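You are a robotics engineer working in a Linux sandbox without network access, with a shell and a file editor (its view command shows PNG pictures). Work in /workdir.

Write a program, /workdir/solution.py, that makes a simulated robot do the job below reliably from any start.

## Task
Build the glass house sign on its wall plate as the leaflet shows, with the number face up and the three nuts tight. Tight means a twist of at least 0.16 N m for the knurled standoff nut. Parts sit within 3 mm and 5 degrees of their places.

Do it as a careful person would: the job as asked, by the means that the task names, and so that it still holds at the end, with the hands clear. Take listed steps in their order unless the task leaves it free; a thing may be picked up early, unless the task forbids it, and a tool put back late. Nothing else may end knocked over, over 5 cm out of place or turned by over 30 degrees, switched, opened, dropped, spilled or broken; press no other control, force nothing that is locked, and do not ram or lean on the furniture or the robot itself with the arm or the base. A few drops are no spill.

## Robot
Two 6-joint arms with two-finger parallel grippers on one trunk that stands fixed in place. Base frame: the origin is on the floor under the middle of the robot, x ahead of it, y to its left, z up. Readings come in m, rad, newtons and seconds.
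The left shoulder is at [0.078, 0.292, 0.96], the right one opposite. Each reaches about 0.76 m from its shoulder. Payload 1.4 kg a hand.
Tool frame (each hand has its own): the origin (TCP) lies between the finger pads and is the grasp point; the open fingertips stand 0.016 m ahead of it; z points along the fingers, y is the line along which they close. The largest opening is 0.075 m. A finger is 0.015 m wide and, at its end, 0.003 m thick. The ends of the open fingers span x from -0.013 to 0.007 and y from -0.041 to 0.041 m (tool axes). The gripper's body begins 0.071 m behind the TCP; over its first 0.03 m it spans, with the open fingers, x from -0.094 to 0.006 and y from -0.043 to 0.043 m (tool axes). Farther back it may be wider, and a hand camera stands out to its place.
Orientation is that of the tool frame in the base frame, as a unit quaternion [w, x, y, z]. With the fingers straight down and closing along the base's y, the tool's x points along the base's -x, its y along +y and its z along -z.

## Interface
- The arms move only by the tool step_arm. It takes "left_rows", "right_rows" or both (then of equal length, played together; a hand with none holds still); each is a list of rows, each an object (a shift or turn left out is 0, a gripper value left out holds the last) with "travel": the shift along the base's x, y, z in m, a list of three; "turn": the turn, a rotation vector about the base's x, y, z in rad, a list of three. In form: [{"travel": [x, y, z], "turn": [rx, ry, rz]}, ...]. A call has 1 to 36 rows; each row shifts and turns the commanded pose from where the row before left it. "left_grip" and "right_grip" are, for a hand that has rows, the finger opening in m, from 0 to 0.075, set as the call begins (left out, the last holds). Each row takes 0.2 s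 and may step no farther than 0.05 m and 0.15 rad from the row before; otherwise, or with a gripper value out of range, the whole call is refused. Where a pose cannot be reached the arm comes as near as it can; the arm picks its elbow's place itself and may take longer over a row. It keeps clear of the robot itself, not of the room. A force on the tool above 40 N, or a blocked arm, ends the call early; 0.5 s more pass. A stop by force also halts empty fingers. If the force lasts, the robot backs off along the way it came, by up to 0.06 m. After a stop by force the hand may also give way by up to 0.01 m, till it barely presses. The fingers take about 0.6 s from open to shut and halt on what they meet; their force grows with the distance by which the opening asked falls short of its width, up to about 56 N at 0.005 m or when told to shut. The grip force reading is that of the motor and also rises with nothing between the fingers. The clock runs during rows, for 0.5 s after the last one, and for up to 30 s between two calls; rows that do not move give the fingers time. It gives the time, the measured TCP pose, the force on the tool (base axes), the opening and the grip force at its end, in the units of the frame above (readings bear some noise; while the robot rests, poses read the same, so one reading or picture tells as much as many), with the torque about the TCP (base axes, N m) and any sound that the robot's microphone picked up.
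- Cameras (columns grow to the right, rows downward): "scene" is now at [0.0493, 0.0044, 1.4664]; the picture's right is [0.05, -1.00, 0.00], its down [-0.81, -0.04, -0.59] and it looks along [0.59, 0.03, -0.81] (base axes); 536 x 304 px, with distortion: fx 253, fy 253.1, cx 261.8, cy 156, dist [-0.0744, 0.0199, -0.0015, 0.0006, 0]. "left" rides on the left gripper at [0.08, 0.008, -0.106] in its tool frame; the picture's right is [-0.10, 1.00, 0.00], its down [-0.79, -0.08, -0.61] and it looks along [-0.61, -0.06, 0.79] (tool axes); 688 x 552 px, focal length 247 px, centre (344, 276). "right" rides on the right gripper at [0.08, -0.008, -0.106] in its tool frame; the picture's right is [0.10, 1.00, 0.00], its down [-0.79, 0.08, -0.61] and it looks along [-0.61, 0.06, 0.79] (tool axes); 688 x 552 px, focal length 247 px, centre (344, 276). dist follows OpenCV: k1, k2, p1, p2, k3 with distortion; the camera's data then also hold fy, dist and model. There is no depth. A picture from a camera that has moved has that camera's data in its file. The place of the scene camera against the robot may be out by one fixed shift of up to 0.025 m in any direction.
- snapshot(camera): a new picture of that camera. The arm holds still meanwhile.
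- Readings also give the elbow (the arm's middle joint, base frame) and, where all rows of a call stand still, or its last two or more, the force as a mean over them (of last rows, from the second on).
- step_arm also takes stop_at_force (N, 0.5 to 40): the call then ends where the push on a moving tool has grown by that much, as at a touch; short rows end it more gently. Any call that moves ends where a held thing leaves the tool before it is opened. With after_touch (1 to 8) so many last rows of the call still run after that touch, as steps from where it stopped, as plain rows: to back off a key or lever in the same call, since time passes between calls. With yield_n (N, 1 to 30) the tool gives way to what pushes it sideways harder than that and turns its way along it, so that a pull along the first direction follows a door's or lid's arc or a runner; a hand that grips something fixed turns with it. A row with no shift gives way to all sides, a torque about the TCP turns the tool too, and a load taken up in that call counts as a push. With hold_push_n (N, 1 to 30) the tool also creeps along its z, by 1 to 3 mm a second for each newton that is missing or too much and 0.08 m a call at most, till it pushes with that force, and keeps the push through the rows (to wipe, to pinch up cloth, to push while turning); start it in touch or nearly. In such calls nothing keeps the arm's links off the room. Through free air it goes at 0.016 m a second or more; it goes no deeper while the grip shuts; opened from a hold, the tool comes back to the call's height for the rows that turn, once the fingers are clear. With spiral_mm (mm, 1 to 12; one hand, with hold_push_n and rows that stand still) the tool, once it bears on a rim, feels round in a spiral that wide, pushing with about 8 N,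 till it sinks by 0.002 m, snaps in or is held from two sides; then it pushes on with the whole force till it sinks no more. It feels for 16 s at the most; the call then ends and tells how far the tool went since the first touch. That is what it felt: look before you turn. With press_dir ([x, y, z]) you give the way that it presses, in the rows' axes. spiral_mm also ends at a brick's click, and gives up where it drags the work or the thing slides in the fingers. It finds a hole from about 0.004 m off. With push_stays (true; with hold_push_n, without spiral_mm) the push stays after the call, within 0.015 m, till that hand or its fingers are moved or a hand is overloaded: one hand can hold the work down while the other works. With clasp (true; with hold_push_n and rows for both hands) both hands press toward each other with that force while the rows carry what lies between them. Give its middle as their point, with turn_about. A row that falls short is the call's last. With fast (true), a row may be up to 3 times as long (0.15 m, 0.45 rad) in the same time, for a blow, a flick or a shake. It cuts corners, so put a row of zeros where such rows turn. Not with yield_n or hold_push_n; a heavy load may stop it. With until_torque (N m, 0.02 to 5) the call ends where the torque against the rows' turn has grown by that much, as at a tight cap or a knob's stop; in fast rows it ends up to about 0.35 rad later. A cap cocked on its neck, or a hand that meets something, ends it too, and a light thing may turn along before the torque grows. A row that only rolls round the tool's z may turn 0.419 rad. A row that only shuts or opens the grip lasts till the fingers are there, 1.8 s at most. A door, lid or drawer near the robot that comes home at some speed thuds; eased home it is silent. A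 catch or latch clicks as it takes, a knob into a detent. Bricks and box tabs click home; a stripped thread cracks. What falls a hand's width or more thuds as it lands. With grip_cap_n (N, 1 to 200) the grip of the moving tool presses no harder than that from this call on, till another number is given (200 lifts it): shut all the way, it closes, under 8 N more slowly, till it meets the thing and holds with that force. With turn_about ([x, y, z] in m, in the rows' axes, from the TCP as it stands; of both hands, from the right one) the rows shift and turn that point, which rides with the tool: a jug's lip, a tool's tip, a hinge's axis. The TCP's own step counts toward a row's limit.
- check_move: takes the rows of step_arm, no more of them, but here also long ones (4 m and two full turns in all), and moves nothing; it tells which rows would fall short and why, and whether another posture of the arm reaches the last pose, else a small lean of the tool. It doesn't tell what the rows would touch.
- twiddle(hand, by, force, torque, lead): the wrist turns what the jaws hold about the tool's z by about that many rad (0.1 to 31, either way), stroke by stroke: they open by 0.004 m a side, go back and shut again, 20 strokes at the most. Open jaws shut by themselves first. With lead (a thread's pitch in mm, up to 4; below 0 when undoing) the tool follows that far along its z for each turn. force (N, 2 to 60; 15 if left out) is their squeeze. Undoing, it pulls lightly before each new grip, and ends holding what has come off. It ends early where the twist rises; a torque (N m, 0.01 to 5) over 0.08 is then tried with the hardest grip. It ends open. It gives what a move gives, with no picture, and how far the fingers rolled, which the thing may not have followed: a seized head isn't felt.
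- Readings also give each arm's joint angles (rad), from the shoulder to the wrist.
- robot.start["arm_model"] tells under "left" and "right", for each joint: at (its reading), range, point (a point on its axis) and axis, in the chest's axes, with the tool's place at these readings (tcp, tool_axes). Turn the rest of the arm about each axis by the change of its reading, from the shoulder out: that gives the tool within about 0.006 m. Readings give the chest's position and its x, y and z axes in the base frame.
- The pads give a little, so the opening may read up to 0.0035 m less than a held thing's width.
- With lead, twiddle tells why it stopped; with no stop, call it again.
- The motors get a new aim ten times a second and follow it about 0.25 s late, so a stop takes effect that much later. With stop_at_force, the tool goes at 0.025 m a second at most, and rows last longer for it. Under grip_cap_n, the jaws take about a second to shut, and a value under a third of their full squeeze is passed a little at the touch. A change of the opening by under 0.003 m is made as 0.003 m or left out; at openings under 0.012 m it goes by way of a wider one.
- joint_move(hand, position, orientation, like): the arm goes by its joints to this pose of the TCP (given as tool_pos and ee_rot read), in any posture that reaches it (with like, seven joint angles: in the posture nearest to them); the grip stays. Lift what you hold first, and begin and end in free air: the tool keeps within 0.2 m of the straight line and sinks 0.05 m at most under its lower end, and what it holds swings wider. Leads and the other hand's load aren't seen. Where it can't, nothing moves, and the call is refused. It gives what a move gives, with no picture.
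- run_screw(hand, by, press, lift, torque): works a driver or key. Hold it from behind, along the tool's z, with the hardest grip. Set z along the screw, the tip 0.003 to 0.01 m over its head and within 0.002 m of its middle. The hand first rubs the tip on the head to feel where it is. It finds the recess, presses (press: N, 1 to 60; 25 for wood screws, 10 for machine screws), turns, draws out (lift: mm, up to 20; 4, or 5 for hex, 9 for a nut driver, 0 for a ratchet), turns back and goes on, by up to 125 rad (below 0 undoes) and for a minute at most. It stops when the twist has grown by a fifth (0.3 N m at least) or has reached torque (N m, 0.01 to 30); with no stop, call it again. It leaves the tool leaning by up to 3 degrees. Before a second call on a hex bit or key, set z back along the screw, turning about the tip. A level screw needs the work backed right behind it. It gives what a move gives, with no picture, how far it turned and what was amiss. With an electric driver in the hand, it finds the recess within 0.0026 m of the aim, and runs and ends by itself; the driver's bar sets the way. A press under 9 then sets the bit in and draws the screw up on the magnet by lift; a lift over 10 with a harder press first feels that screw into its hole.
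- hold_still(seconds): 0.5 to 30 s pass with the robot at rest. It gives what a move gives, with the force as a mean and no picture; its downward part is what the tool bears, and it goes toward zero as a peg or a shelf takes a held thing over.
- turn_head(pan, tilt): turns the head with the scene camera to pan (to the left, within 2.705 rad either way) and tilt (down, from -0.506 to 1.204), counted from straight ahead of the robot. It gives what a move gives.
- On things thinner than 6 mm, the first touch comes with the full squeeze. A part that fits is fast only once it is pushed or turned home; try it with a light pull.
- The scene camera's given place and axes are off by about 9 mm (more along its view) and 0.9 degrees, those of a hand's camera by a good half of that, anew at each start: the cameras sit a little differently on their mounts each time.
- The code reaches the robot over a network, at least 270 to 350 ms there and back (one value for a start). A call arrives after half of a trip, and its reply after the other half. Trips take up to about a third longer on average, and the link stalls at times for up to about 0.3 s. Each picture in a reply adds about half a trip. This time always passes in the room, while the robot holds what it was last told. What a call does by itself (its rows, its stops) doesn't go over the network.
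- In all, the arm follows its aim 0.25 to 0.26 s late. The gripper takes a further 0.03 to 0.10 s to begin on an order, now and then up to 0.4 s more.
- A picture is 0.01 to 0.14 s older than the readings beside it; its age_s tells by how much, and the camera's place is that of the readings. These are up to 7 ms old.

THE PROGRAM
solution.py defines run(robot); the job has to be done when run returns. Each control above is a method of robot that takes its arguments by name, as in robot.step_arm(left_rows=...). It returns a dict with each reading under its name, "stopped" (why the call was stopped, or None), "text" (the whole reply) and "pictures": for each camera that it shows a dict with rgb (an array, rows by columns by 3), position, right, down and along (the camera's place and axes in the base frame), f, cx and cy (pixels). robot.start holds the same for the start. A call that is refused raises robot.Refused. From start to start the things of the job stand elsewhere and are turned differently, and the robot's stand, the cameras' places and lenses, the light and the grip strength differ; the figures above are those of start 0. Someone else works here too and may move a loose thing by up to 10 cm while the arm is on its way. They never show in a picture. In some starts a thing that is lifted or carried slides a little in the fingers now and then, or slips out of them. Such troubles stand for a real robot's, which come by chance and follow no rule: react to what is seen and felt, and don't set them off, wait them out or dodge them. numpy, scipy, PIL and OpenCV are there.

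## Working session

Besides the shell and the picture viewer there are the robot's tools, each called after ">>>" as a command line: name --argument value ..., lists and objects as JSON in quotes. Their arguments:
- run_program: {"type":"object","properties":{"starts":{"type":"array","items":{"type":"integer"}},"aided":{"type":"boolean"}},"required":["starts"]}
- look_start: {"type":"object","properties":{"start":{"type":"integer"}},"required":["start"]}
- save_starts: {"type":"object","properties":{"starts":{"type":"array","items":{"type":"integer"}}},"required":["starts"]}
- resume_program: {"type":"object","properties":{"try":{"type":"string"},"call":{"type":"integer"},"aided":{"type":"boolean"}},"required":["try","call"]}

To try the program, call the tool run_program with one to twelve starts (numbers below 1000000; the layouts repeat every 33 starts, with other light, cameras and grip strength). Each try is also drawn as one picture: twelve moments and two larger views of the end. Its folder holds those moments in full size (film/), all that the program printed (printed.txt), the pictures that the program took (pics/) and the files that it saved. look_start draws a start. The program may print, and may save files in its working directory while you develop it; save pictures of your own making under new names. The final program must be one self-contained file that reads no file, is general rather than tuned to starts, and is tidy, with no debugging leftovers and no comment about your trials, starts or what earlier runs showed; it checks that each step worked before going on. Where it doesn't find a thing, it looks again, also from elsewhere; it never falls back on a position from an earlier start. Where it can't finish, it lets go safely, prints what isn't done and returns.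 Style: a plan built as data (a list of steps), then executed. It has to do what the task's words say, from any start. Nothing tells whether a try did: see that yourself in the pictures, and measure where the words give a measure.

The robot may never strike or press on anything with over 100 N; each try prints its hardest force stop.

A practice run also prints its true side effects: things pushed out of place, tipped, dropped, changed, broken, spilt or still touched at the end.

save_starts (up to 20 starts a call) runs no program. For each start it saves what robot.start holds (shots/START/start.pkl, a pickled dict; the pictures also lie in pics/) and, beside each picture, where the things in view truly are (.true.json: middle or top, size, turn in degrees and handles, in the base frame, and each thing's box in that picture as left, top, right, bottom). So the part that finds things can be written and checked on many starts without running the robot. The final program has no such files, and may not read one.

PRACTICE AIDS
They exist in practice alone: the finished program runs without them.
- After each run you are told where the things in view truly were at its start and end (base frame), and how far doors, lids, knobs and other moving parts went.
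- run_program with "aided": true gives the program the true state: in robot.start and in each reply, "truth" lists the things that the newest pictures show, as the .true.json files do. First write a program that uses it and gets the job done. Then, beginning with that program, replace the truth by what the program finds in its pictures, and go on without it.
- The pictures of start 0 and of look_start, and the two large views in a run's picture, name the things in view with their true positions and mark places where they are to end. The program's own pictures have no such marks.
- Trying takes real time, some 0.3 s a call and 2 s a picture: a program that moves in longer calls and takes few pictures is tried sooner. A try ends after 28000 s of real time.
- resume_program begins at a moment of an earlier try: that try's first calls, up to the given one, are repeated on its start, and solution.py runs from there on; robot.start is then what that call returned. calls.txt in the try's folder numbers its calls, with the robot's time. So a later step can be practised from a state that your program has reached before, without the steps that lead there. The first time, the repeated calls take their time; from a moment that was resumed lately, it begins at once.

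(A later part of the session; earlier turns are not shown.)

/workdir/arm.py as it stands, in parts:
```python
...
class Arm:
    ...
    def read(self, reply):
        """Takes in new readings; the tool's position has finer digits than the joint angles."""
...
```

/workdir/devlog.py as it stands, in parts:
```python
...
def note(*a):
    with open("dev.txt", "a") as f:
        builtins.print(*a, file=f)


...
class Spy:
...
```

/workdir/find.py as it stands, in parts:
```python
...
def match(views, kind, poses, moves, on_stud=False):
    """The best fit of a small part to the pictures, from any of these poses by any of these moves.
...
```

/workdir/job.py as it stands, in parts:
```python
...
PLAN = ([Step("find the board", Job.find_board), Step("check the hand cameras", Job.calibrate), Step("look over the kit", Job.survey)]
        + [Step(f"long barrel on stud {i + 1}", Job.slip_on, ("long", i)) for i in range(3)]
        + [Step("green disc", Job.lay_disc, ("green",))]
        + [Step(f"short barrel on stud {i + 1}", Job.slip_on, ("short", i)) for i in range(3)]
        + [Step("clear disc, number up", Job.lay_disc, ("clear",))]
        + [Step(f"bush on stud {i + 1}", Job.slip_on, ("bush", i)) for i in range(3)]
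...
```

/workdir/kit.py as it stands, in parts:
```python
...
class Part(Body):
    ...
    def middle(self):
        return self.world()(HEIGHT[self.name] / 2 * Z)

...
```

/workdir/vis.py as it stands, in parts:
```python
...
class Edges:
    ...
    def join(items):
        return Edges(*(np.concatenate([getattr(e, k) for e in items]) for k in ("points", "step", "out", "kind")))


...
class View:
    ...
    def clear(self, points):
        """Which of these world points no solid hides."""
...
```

>>> run_program --starts '[61,64,37,34,39,42,69,68,50,41,46,92]' --aided true

```text
start 61: the program ran to its end; ended at 1604 s after 715 calls; force stops 0; side effects: none; picture: runs/025_start61/film.png
truly, at the start (base frame, m): green drilled disc middle [0.67, 0.235, 0.822], turned -90.0 degrees; clear number disc middle [0.67, -0.235, 0.822], turned -90.0 degrees; long standoff barrel middle [0.52, 0.206, 0.774], turned 0.0 degrees; short standoff barrel middle [0.52, 0.05, 0.768], turned 0.0 degrees; white nylon bush middle [0.52, -0.05, 0.772], turned 0.0 degrees; long standoff barrel middle [0.52, 0.258, 0.774], turned 0.0 degrees; short standoff barrel middle [0.52, 0.102, 0.768], turned 0.0 degrees; white nylon bush middle [0.52, -0.102, 0.772], turned 0.0 degrees; long standoff barrel middle [0.52, 0.31, 0.774], turned 0.0 degrees; short standoff barrel middle [0.52, 0.154, 0.768], turned 0.0 degrees; white nylon bush middle [0.52, -0.154, 0.772], turned 0.0 degrees; knurled standoff nut middle [0.52, -0.206, 0.767], turned 0.0 degrees; knurled standoff nut middle [0.52, -0.258, 0.767], turned 0.0 degrees; knurled standoff nut middle [0.52, -0.31, 0.767], turned 0.0 degrees; steel wall plate middle [0.662, 0.0, 0.847], turned -90.0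 degrees; sign work board middle [0.63, 0.0, 0.78], turned -90.0 degrees
truly, at the end (base frame, m): green drilled disc middle [0.65, 0.001, 0.846], turned -92.0 degrees; clear number disc middle [0.651, 0.0, 0.867], turned -91.0 degrees; short standoff barrel middle [0.7, -0.001, 0.857], turned 2.0 degrees; white nylon bush middle [0.7, -0.001, 0.87], turned 8.0 degrees; long standoff barrel middle [0.627, 0.044, 0.83], turned -25.0 degrees; short standoff barrel middle [0.627, 0.044, 0.857], turned -2.0 degrees; white nylon bush middle [0.626, 0.044, 0.87], turned 13.0 degrees; long standoff barrel middle [0.625, -0.042, 0.83], turned -28.0 degrees; short standoff barrel middle [0.624, -0.042, 0.857], turned -22.0 degrees; white nylon bush middle [0.624, -0.043, 0.87], turned 8.0 degrees; knurled standoff nut middle [0.7, -0.001, 0.882], turned -7.0 degrees; knurled standoff nut middle [0.626, 0.044, 0.882], turned -1.0 degrees; knurled standoff nut middle [0.624, -0.043, 0.882], turned -11.0 degrees
long barrel on stud 3: the long is not where it should be
The sign is built and its nuts are tight.

start 64: the program ran to its end; ended at 196 s after 82 calls; force stops 0; side effects: none; picture: runs/025_start64/film.png
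truly, at the start (base frame, m): green drilled disc middle [0.67, 0.335, 0.822], turned -90.0 degrees; clear number disc middle [0.67, -0.135, 0.822], turned -90.0 degrees; long standoff barrel middle [0.52, 0.306, 0.774], turned 0.0 degrees; short standoff barrel middle [0.52, 0.15, 0.768], turned 0.0 degrees; white nylon bush middle [0.52, 0.05, 0.772], turned 0.0 degrees; long standoff barrel middle [0.52, 0.358, 0.774], turned 0.0 degrees; short standoff barrel middle [0.52, 0.202, 0.768], turned 0.0 degrees; white nylon bush middle [0.52, -0.002, 0.772], turned 0.0 degrees; short standoff barrel middle [0.52, 0.254, 0.768], turned 0.0 degrees; white nylon bush middle [0.52, -0.054, 0.772], turned 0.0 degrees; knurled standoff nut middle [0.52, -0.106, 0.767], turned 0.0 degrees; knurled standoff nut middle [0.52, -0.158, 0.767], turned 0.0 degrees; knurled standoff nut middle [0.52, -0.21, 0.767], turned 0.0 degrees; steel wall plate middle [0.662, 0.1, 0.847], turned -90.0 degrees
truly, at the end (base frame, m): green drilled disc middle [0.67, 0.335, 0.822], turned -90.0 degrees; clear number disc middle [0.67, -0.135, 0.822], turned -90.0 degrees; long standoff barrel middle [0.604, 0.158, 0.769], turned -80.0 degrees; short standoff barrel middle [0.52, 0.15, 0.768], turned 0.0 degrees; white nylon bush middle [0.52, 0.05, 0.772], turned 0.0 degrees; long standoff barrel middle [0.52, 0.358, 0.774], turned 0.0 degrees; short standoff barrel middle [0.52, 0.202, 0.768], turned 0.0 degrees; white nylon bush middle [0.52, -0.002, 0.772], turned 0.0 degrees; long standoff barrel middle [0.52, 0.41, 0.774], turned 0.0 degrees; short standoff barrel middle [0.577, 0.145, 0.768], turned -12.0 degrees; white nylon bush middle [0.52, -0.054, 0.772], turned 0.0 degrees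; knurled standoff nut middle [0.52, -0.106, 0.767], turned 0.0 degrees; knurled standoff nut middle [0.52, -0.158, 0.767], turned 0.0 degrees; knurled standoff nut middle [0.52, -0.21, 0.767], turned 0.0 degrees
long barrel on stud 1: the left camera doesn't make out the board
long barrel on stud 1: the left camera doesn't make out the board
long barrel on stud 1: the left camera doesn't make out the board
long barrel on stud 1: the left camera doesn't make out the board
Not done: long barrel on stud 1; long barrel on stud 2; long barrel on stud 3; green disc; short barrel on stud 1; short barrel on stud 2; short barrel on stud 3; clear disc, number up; bush on stud 1; bush on stud 2; bush on stud 3; bushes down in the glass; nut tight on stud 1; nut tight on stud 2; nut tight on stud 3; last look at the sign

start 37: the program ran to its end; ended at 1664 s after 775 calls; force stops 0; side effects: none; picture: runs/025_start37/film.png
truly, at the start (base frame, m): green drilled disc middle [0.67, 0.185, 0.822], turned -90.0 degrees; clear number disc middle [0.67, -0.285, 0.822], turned -90.0 degrees; long standoff barrel middle [0.52, 0.156, 0.774], turned 0.0 degrees; short standoff barrel middle [0.52, 0.0, 0.768], turned 0.0 degrees; white nylon bush middle [0.52, -0.1, 0.772], turned 0.0 degrees; long standoff barrel middle [0.52, 0.208, 0.774], turned 0.0 degrees; short standoff barrel middle [0.52, 0.052, 0.768], turned 0.0 degrees; white nylon bush middle [0.52, -0.152, 0.772], turned 0.0 degrees; long standoff barrel middle [0.52, 0.26, 0.774], turned 0.0 degrees; short standoff barrel middle [0.52, 0.104, 0.768], turned 0.0 degrees; white nylon bush middle [0.52, -0.204, 0.772], turned 0.0 degrees; knurled standoff nut middle [0.52, -0.256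, 0.767], turned 0.0 degrees; knurled standoff nut middle [0.52, -0.308, 0.767], turned 0.0 degrees; knurled standoff nut middle [0.52, -0.36, 0.767], turned 0.0 degrees
truly, at the end (base frame, m): green drilled disc middle [0.649, -0.05, 0.846], turned -92.0 degrees; clear number disc middle [0.65, -0.05, 0.867], turned -91.0 degrees; short standoff barrel middle [0.7, -0.051, 0.857], turned -15.0 degrees; white nylon bush middle [0.7, -0.051, 0.87], turned -23.0 degrees; long standoff barrel middle [0.627, -0.006, 0.83], turned -20.0 degrees; short standoff barrel middle [0.626, -0.006, 0.857], turned 1.0 degrees; white nylon bush middle [0.626, -0.006, 0.87], turned 18.0 degrees; long standoff barrel middle [0.624, -0.092, 0.83], turned -36.0 degrees; short standoff barrel middle [0.624, -0.092, 0.857], turned -18.0 degrees; white nylon bush middle [0.624, -0.093, 0.87], turned 16.0 degrees; knurled standoff nut middle [0.7, -0.051, 0.882], turned -7.0 degrees; knurled standoff nut middle [0.626, -0.006, 0.882], turned -3.0 degrees; knurled standoff nut middle [0.624, -0.093, 0.882], turned -9.0 degrees
The sign is built and its nuts are tight.

start 34: the program ran to its end; ended at 1590 s after 664 calls; force stops 0; side effects: none; picture: runs/025_start34/film.png
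truly, at the start (base frame, m): green drilled disc middle [0.52, 0.235, 0.822], turned -90.0 degrees; clear number disc middle [0.52, -0.235, 0.822], turned -90.0 degrees; long standoff barrel middle [0.37, 0.206, 0.774], turned 0.0 degrees; short standoff barrel middle [0.37, 0.05, 0.768], turned 0.0 degrees; white nylon bush middle [0.37, -0.05, 0.772], turned 0.0 degrees; long standoff barrel middle [0.37, 0.258, 0.774], turned 0.0 degrees; short standoff barrel middle [0.37, 0.102, 0.768], turned 0.0 degrees; white nylon bush middle [0.37, -0.102, 0.772], turned 0.0 degrees; long standoff barrel middle [0.37, 0.31, 0.774], turned 0.0 degrees; short standoff barrel middle [0.37, 0.154, 0.768], turned 0.0 degrees; white nylon bush middle [0.37, -0.154, 0.772], turned 0.0 degrees; knurled standoff nut middle [0.37, -0.206, 0.767], turned 0.0 degrees; knurled standoff nut middle [0.37, -0.258, 0.767], turned 0.0 degrees; knurled standoff nut middle [0.37, -0.31, 0.767], turned 0.0 degrees; steel wall plate middle [0.512, 0.0, 0.847], turned -90.0 degrees; sign work board middle [0.48, 0.0, 0.78], turned -90.0 degrees
truly, at the end (base frame, m): green drilled disc middle [0.499, 0.001, 0.846], turned -91.0 degrees; clear number disc middle [0.5, 0.0, 0.867], turned -91.0 degrees; short standoff barrel middle [0.55, -0.001, 0.857], turned 5.0 degrees; white nylon bush middle [0.55, -0.001, 0.87], turned -2.0 degrees; long standoff barrel middle [0.477, 0.044, 0.83], turned -29.0 degrees; short standoff barrel middle [0.476, 0.044, 0.857], turned 1.0 degrees; white nylon bush middle [0.476, 0.044, 0.87], turned 16.0 degrees; long standoff barrel middle [0.474, -0.042, 0.83], turned -41.0 degrees; short standoff barrel middle [0.474, -0.043, 0.857], turned -20.0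 degrees; white nylon bush middle [0.474, -0.042, 0.87], turned 2.0 degrees; knurled standoff nut middle [0.55, -0.001, 0.882], turned -14.0 degrees; knurled standoff nut middle [0.476, 0.044, 0.882], turned 6.0 degrees; knurled standoff nut middle [0.474, -0.043, 0.882], turned -6.0 degrees; steel wall plate middle [0.513, 0.0, 0.847], turned -92.0 degrees
short barrel on stud 3: the short is not where it should be
The sign is built and its nuts are tight.

start 39: the program ran to its end; ended at 1918 s after 752 calls; force stops 0; side effects: none; picture: runs/025_start39/film.png
truly, at the start (base frame, m): green drilled disc middle [0.62, 0.335, 0.822], turned -90.0 degrees; clear number disc middle [0.62, -0.135, 0.822], turned -90.0 degrees; long standoff barrel middle [0.47, 0.306, 0.774], turned 0.0 degrees; short standoff barrel middle [0.47, 0.15, 0.768], turned 0.0 degrees; white nylon bush middle [0.47, 0.05, 0.772], turned 0.0 degrees; long standoff barrel middle [0.47, 0.358, 0.774], turned 0.0 degrees; short standoff barrel middle [0.47, 0.202, 0.768], turned 0.0 degrees; white nylon bush middle [0.47, -0.002, 0.772], turned 0.0 degrees; long standoff barrel middle [0.47, 0.41, 0.774], turned 0.0 degrees; short standoff barrel middle [0.47, 0.254, 0.768], turned 0.0 degrees; white nylon bush middle [0.47, -0.054, 0.772], turned 0.0 degrees; knurled standoff nut middle [0.47, -0.106, 0.767], turned 0.0 degrees; knurled standoff nut middle [0.47, -0.158, 0.767], turned 0.0 degrees; knurled standoff nut middle [0.47, -0.21, 0.767], turned 0.0 degrees; steel wall plate middle [0.612, 0.1, 0.847], turned -90.0 degrees; sign work board middle [0.58, 0.1, 0.78], turned -90.0 degrees
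truly, at the end (base frame, m): green drilled disc middle [0.599, 0.099, 0.846], turned -93.0 degrees; clear number disc middle [0.6, 0.099, 0.867], turned -91.0 degrees; short standoff barrel middle [0.65, 0.099, 0.857], turned 0.0 degrees; white nylon bush middle [0.65, 0.098, 0.87], turned 13.0 degrees; long standoff barrel middle [0.577, 0.145, 0.83], turned -29.0 degrees; short standoff barrel middle [0.577, 0.144, 0.857], turned -5.0 degrees; white nylon bush middle [0.576, 0.144, 0.87], turned 8.0 degrees; long standoff barrel middle [0.574, 0.057, 0.83], turned -39.0 degrees; short standoff barrel middle [0.574, 0.058, 0.857], turned -21.0 degrees; white nylon bush middle [0.574, 0.057, 0.87], turned 6.0 degrees; knurled standoff nut middle [0.65, 0.099, 0.882], turned -18.0 degrees; knurled standoff nut middle [0.576, 0.144, 0.882], turned -13.0 degrees; knurled standoff nut middle [0.574, 0.058, 0.882], turned -7.0 degrees; steel wall plate middle [0.613, 0.1, 0.847], turned -92.0 degrees
nut tight on stud 2: the nut doesn't come tight
nut tight on stud 2: the nut doesn't come tight
The sign is built and its nuts are tight.

start 42: the program ran to its end; ended at 1522 s after 641 calls; force stops 0; side effects: none; picture: runs/025_start42/film.png
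truly, at the start (base frame, m): green drilled disc middle [0.57, 0.285, 0.822], turned -90.0 degrees; clear number disc middle [0.57, -0.185, 0.822], turned -90.0 degrees; long standoff barrel middle [0.42, 0.256, 0.774], turned 0.0 degrees; short standoff barrel middle [0.42, 0.1, 0.768], turned 0.0 degrees; white nylon bush middle [0.42, 0.0, 0.772], turned 0.0 degrees; long standoff barrel middle [0.42, 0.308, 0.774], turned 0.0 degrees; short standoff barrel middle [0.42, 0.152, 0.768], turned 0.0 degrees; white nylon bush middle [0.42, -0.052, 0.772], turned 0.0 degrees; long standoff barrel middle [0.42, 0.36, 0.774], turned 0.0 degrees; short standoff barrel middle [0.42, 0.204, 0.768], turned 0.0 degrees; white nylon bush middle [0.42, -0.104, 0.772], turned 0.0 degrees; knurled standoff nut middle [0.42, -0.156, 0.767], turned 0.0 degrees; knurled standoff nut middle [0.42, -0.208, 0.767], turned 0.0 degrees; knurled standoff nut middle [0.42, -0.26, 0.767], turned 0.0 degrees; steel wall plate middle [0.562, 0.05, 0.847], turned -90.0 degrees; sign work board middle [0.53, 0.05, 0.78], turned -90.0 degrees
truly, at the end (base frame, m): green drilled disc middle [0.549, 0.051, 0.846], turned -91.0 degrees; clear number disc middle [0.55, 0.051, 0.867], turned -91.0 degrees; short standoff barrel middle [0.6, 0.049, 0.857], turned 3.0 degrees; white nylon bush middle [0.6, 0.049, 0.87], turned -2.0 degrees; long standoff barrel middle [0.527, 0.094, 0.83], turned -29.0 degrees; short standoff barrel middle [0.527, 0.094, 0.857], turned -3.0 degrees; white nylon bush middle [0.526, 0.094, 0.87], turned 14.0 degrees; long standoff barrel middle [0.524, 0.007, 0.83], turned -39.0 degrees; short standoff barrel middle [0.524, 0.008, 0.857], turned -16.0 degrees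; white nylon bush middle [0.524, 0.008, 0.87], turned 4.0 degrees; knurled standoff nut middle [0.6, 0.049, 0.882], turned -35.0 degrees; knurled standoff nut middle [0.526, 0.094, 0.882], turned -3.0 degrees; knurled standoff nut middle [0.524, 0.007, 0.882], turned -1.0 degrees; steel wall plate middle [0.563, 0.05, 0.847], turned -92.0 degrees
long barrel on stud 1: the long is not where it should be
The sign is built and its nuts are tight.

start 69: the program ran to its end; ended at 1708 s after 752 calls; force stops 0; side effects: none; picture: runs/025_start69/film.png
truly, at the start (base frame, m): green drilled disc middle [0.62, 0.135, 0.822], turned -90.0 degrees; clear number disc middle [0.62, -0.335, 0.822], turned -90.0 degrees; long standoff barrel middle [0.47, 0.106, 0.774], turned 0.0 degrees; short standoff barrel middle [0.47, -0.05, 0.768], turned 0.0 degrees; white nylon bush middle [0.47, -0.15, 0.772], turned 0.0 degrees; long standoff barrel middle [0.47, 0.158, 0.774], turned 0.0 degrees; short standoff barrel middle [0.47, 0.002, 0.768], turned 0.0 degrees; white nylon bush middle [0.47, -0.202, 0.772], turned 0.0 degrees; long standoff barrel middle [0.47, 0.21, 0.774], turned 0.0 degrees; short standoff barrel middle [0.47, 0.054, 0.768], turned 0.0 degrees; white nylon bush middle [0.47, -0.254, 0.772], turned 0.0 degrees; knurled standoff nut middle [0.47, -0.306, 0.767], turned 0.0 degrees; knurled standoff nut middle [0.47, -0.358, 0.767], turned 0.0 degrees; knurled standoff nut middle [0.47, -0.41, 0.767], turned 0.0 degrees
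truly, at the end (base frame, m): green drilled disc middle [0.6, -0.101, 0.846], turned -92.0 degrees; clear number disc middle [0.6, -0.1, 0.867], turned -91.0 degrees; short standoff barrel middle [0.65, -0.101, 0.857], turned -20.0 degrees; white nylon bush middle [0.65, -0.101, 0.87], turned 8.0 degrees; long standoff barrel middle [0.577, -0.056, 0.83], turned -13.0 degrees; short standoff barrel middle [0.576, -0.056, 0.857], turned -14.0 degrees; white nylon bush middle [0.576, -0.056, 0.87], turned 16.0 degrees; long standoff barrel middle [0.574, -0.143, 0.83], turned -35.0 degrees; short standoff barrel middle [0.574, -0.142, 0.857], turned -25.0 degrees; white nylon bush middle [0.574, -0.143, 0.87], turned 12.0 degrees; knurled standoff nut middle [0.65, -0.101, 0.882], turned -18.0 degrees; knurled standoff nut middle [0.576, -0.056, 0.882], turned -10.0 degrees; knurled standoff nut middle [0.574, -0.142, 0.882], turned 7.0 degrees; steel wall plate middle [0.612, -0.1, 0.847], turned -92.0 degrees
The sign is built and its nuts are tight.

start 68: the program ran to its end; ended at 1535 s after 632 calls; force stops 0; side effects: none; picture: runs/025_start68/film.png
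truly, at the start (base frame, m): green drilled disc middle [0.57, 0.235, 0.822], turned -90.0 degrees; clear number disc middle [0.57, -0.235, 0.822], turned -90.0 degrees; long standoff barrel middle [0.42, 0.206, 0.774], turned 0.0 degrees; short standoff barrel middle [0.42, 0.05, 0.768], turned 0.0 degrees; white nylon bush middle [0.42, -0.05, 0.772], turned 0.0 degrees; long standoff barrel middle [0.42, 0.258, 0.774], turned 0.0 degrees; short standoff barrel middle [0.42, 0.102, 0.768], turned 0.0 degrees; white nylon bush middle [0.42, -0.102, 0.772], turned 0.0 degrees; long standoff barrel middle [0.42, 0.31, 0.774], turned 0.0 degrees; short standoff barrel middle [0.42, 0.154, 0.768], turned 0.0 degrees; white nylon bush middle [0.42, -0.154, 0.772], turned 0.0 degrees; knurled standoff nut middle [0.42, -0.206, 0.767], turned 0.0 degrees; knurled standoff nut middle [0.42, -0.258, 0.767], turned 0.0 degrees; knurled standoff nut middle [0.42, -0.31, 0.767], turned 0.0 degrees; steel wall plate middle [0.562, 0.0, 0.847], turned -90.0 degrees; sign work board middle [0.53, 0.0, 0.78], turned -90.0 degrees
truly, at the end (base frame, m): green drilled disc middle [0.55, 0.001, 0.846], turned -92.0 degrees; clear number disc middle [0.551, 0.0, 0.867], turned -91.0 degrees; short standoff barrel middle [0.6, -0.001, 0.857], turned 5.0 degrees; white nylon bush middle [0.6, -0.001, 0.87], turned -8.0 degrees; long standoff barrel middle [0.526, 0.044, 0.83], turned -29.0 degrees; short standoff barrel middle [0.526, 0.044, 0.857], turned 0.0 degrees; white nylon bush middle [0.526, 0.044, 0.87], turned 12.0 degrees; long standoff barrel middle [0.524, -0.042, 0.83], turned -40.0 degrees; short standoff barrel middle [0.523, -0.043, 0.857], turned -16.0 degrees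; white nylon bush middle [0.524, -0.042, 0.87], turned 5.0 degrees; knurled standoff nut middle [0.6, -0.001, 0.882], turned -14.0 degrees; knurled standoff nut middle [0.526, 0.044, 0.882], turned 5.0 degrees; knurled standoff nut middle [0.524, -0.043, 0.882], turned -3.0 degrees; steel wall plate middle [0.563, 0.0, 0.847], turned -92.0 degrees
long barrel on stud 1: the long has slipped out of the fingers
The sign is built and its nuts are tight.

start 50: the program ran to its end; ended at 1665 s after 720 calls; force stops 0; side effects: none; picture: runs/025_start50/film.png
truly, at the start (base frame, m): green drilled disc middle [0.62, 0.185, 0.822], turned -90.0 degrees; clear number disc middle [0.62, -0.285, 0.822], turned -90.0 degrees; long standoff barrel middle [0.47, 0.156, 0.774], turned 0.0 degrees; short standoff barrel middle [0.47, 0.0, 0.768], turned 0.0 degrees; white nylon bush middle [0.47, -0.1, 0.772], turned 0.0 degrees; long standoff barrel middle [0.47, 0.208, 0.774], turned 0.0 degrees; short standoff barrel middle [0.47, 0.052, 0.768], turned 0.0 degrees; white nylon bush middle [0.47, -0.152, 0.772], turned 0.0 degrees; long standoff barrel middle [0.47, 0.26, 0.774], turned 0.0 degrees; short standoff barrel middle [0.47, 0.104, 0.768], turned 0.0 degrees; white nylon bush middle [0.47, -0.204, 0.772], turned 0.0 degrees; knurled standoff nut middle [0.47, -0.256, 0.767], turned 0.0 degrees; knurled standoff nut middle [0.47, -0.308, 0.767], turned 0.0 degrees; knurled standoff nut middle [0.47, -0.36, 0.767], turned 0.0 degrees; steel wall plate middle [0.612, -0.05, 0.847], turned -90.0 degrees; sign work board middle [0.58, -0.05, 0.78], turned -90.0 degrees
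truly, at the end (base frame, m): green drilled disc middle [0.601, -0.048, 0.846], turned -91.0 degrees; clear number disc middle [0.6, -0.05, 0.867], turned -91.0 degrees; short standoff barrel middle [0.65, -0.052, 0.857], turned -16.0 degrees; white nylon bush middle [0.65, -0.051, 0.87], turned -32.0 degrees; long standoff barrel middle [0.576, -0.006, 0.83], turned -16.0 degrees; short standoff barrel middle [0.576, -0.006, 0.857], turned -11.0 degrees; white nylon bush middle [0.576, -0.006, 0.87], turned 12.0 degrees; long standoff barrel middle [0.574, -0.092, 0.83], turned -32.0 degrees; short standoff barrel middle [0.574, -0.092, 0.857], turned -30.0 degrees; white nylon bush middle [0.574, -0.093, 0.87], turned 51.0 degrees; knurled standoff nut middle [0.65, -0.051, 0.882], turned 15.0 degrees; knurled standoff nut middle [0.576, -0.006, 0.882], turned -6.0 degrees; knurled standoff nut middle [0.574, -0.093, 0.882], turned -1.0 degrees; steel wall plate middle [0.613, -0.05, 0.847], turned -92.0 degrees
nut tight on stud 1: the nut is not where it should be
nut tight on stud 1: the right camera doesn't make out the board
The sign is built and its nuts are tight.

start 41: the program ran to its end; ended at 1468 s after 622 calls; force stops 0; side effects: none; picture: runs/025_start41/film.png
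truly, at the start (base frame, m): green drilled disc middle [0.62, 0.285, 0.822], turned -90.0 degrees; clear number disc middle [0.62, -0.185, 0.822], turned -90.0 degrees; long standoff barrel middle [0.47, 0.256, 0.774], turned 0.0 degrees; short standoff barrel middle [0.47, 0.1, 0.768], turned 0.0 degrees; white nylon bush middle [0.47, 0.0, 0.772], turned 0.0 degrees; long standoff barrel middle [0.47, 0.308, 0.774], turned 0.0 degrees; short standoff barrel middle [0.47, 0.152, 0.768], turned 0.0 degrees; white nylon bush middle [0.47, -0.052, 0.772], turned 0.0 degrees; long standoff barrel middle [0.47, 0.36, 0.774], turned 0.0 degrees; short standoff barrel middle [0.47, 0.204, 0.768], turned 0.0 degrees; white nylon bush middle [0.47, -0.104, 0.772], turned 0.0 degrees; knurled standoff nut middle [0.47, -0.156, 0.767], turned 0.0 degrees; knurled standoff nut middle [0.47, -0.208, 0.767], turned 0.0 degrees; knurled standoff nut middle [0.47, -0.26, 0.767], turned 0.0 degrees; steel wall plate middle [0.612, 0.05, 0.847], turned -90.0 degrees; sign work board middle [0.58, 0.05, 0.78], turned -90.0 degrees
truly, at the end (base frame, m): green drilled disc middle [0.6, 0.049, 0.846], turned -91.0 degrees; clear number disc middle [0.599, 0.05, 0.867], turned -91.0 degrees; short standoff barrel middle [0.65, 0.049, 0.857], turned 4.0 degrees; white nylon bush middle [0.65, 0.049, 0.87], turned 22.0 degrees; long standoff barrel middle [0.576, 0.094, 0.83], turned -24.0 degrees; short standoff barrel middle [0.576, 0.094, 0.857], turned -4.0 degrees; white nylon bush middle [0.576, 0.094, 0.87], turned 20.0 degrees; long standoff barrel middle [0.574, 0.008, 0.83], turned 2.0 degrees; short standoff barrel middle [0.574, 0.007, 0.857], turned -18.0 degrees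; white nylon bush middle [0.574, 0.007, 0.87], turned 1.0 degrees; knurled standoff nut middle [0.65, 0.049, 0.882], turned -31.0 degrees; knurled standoff nut middle [0.576, 0.094, 0.882], turned -22.0 degrees; knurled standoff nut middle [0.574, 0.007, 0.882], turned 10.0 degrees
long barrel on stud 3: the long is not where it should be
The sign is built and its nuts are tight.

start 46: the program ran to its end; ended at 1645 s after 677 calls; force stops 0; side effects: none; picture: runs/025_start46/film.png
truly, at the start (base frame, m): green drilled disc middle [0.62, 0.235, 0.822], turned -90.0 degrees; clear number disc middle [0.62, -0.235, 0.822], turned -90.0 degrees; long standoff barrel middle [0.47, 0.206, 0.774], turned 0.0 degrees; short standoff barrel middle [0.47, 0.05, 0.768], turned 0.0 degrees; white nylon bush middle [0.47, -0.05, 0.772], turned 0.0 degrees; long standoff barrel middle [0.47, 0.258, 0.774], turned 0.0 degrees; short standoff barrel middle [0.47, 0.102, 0.768], turned 0.0 degrees; white nylon bush middle [0.47, -0.102, 0.772], turned 0.0 degrees; long standoff barrel middle [0.47, 0.31, 0.774], turned 0.0 degrees; short standoff barrel middle [0.47, 0.154, 0.768], turned 0.0 degrees; white nylon bush middle [0.47, -0.154, 0.772], turned 0.0 degrees; knurled standoff nut middle [0.47, -0.206, 0.767], turned 0.0 degrees; knurled standoff nut middle [0.47, -0.258, 0.767], turned 0.0 degrees; knurled standoff nut middle [0.47, -0.31, 0.767], turned 0.0 degrees; steel wall plate middle [0.612, 0.0, 0.847], turned -90.0 degrees; sign work board middle [0.58, 0.0, 0.78], turned -90.0 degrees
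truly, at the end (base frame, m): green drilled disc middle [0.599, 0.002, 0.846], turned -91.0 degrees; clear number disc middle [0.599, 0.0, 0.867], turned -92.0 degrees; short standoff barrel middle [0.65, -0.001, 0.857], turned -19.0 degrees; white nylon bush middle [0.65, -0.001, 0.87], turned -8.0 degrees; long standoff barrel middle [0.577, 0.044, 0.83], turned -25.0 degrees; short standoff barrel middle [0.576, 0.044, 0.857], turned -1.0 degrees; white nylon bush middle [0.576, 0.044, 0.87], turned 19.0 degrees; long standoff barrel middle [0.574, -0.043, 0.83], turned -36.0 degrees; short standoff barrel middle [0.574, -0.043, 0.857], turned -13.0 degrees; white nylon bush middle [0.573, -0.042, 0.87], turned -13.0 degrees; knurled standoff nut middle [0.65, -0.001, 0.882], turned -18.0 degrees; knurled standoff nut middle [0.576, 0.044, 0.882], turned -98.0 degrees; knurled standoff nut middle [0.574, -0.043, 0.882], turned -7.0 degrees
nut tight on stud 2: the nut has slipped out of the fingers
The sign is built and its nuts are tight.

start 92: the program ran to its end; ended at 1416 s after 571 calls; force stops 0; side effects: none; picture: runs/025_start92/film.png
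truly, at the start (base frame, m): green drilled disc middle [0.52, 0.335, 0.822], turned -90.0 degrees; clear number disc middle [0.52, -0.135, 0.822], turned -90.0 degrees; long standoff barrel middle [0.37, 0.306, 0.774], turned 0.0 degrees; short standoff barrel middle [0.37, 0.15, 0.768], turned 0.0 degrees; white nylon bush middle [0.37, 0.05, 0.772], turned 0.0 degrees; long standoff barrel middle [0.37, 0.358, 0.774], turned 0.0 degrees; short standoff barrel middle [0.37, 0.202, 0.768], turned 0.0 degrees; white nylon bush middle [0.37, -0.002, 0.772], turned 0.0 degrees; long standoff barrel middle [0.37, 0.41, 0.774], turned 0.0 degrees; short standoff barrel middle [0.37, 0.254, 0.768], turned 0.0 degrees; white nylon bush middle [0.37, -0.054, 0.772], turned 0.0 degrees; knurled standoff nut middle [0.37, -0.106, 0.767], turned 0.0 degrees; knurled standoff nut middle [0.37, -0.158, 0.767], turned 0.0 degrees; knurled standoff nut middle [0.37, -0.21, 0.767], turned 0.0 degrees; steel wall plate middle [0.512, 0.1, 0.847], turned -90.0 degrees; sign work board middle [0.48, 0.1, 0.78], turned -90.0 degrees
truly, at the end (base frame, m): green drilled disc middle [0.503, 0.101, 0.846], turned -92.0 degrees; clear number disc middle [0.5, 0.1, 0.867], turned -91.0 degrees; short standoff barrel middle [0.55, 0.099, 0.857], turned 3.0 degrees; white nylon bush middle [0.55, 0.098, 0.87], turned 13.0 degrees; long standoff barrel middle [0.477, 0.144, 0.83], turned -27.0 degrees; short standoff barrel middle [0.477, 0.143, 0.857], turned -5.0 degrees; white nylon bush middle [0.477, 0.143, 0.87], turned 18.0 degrees; long standoff barrel middle [0.475, 0.057, 0.83], turned -49.0 degrees; short standoff barrel middle [0.474, 0.057, 0.857], turned -23.0 degrees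; white nylon bush middle [0.474, 0.057, 0.87], turned 9.0 degrees; knurled standoff nut middle [0.55, 0.099, 0.882], turned -3.0 degrees; knurled standoff nut middle [0.476, 0.144, 0.882], turned 9.0 degrees; knurled standoff nut middle [0.474, 0.057, 0.882], turned -8.0 degrees; steel wall plate middle [0.513, 0.1, 0.847], turned -92.0 degrees; sign work board middle [0.48, 0.1, 0.78], turned -90.0 degrees
The sign is built and its nuts are tight.
```

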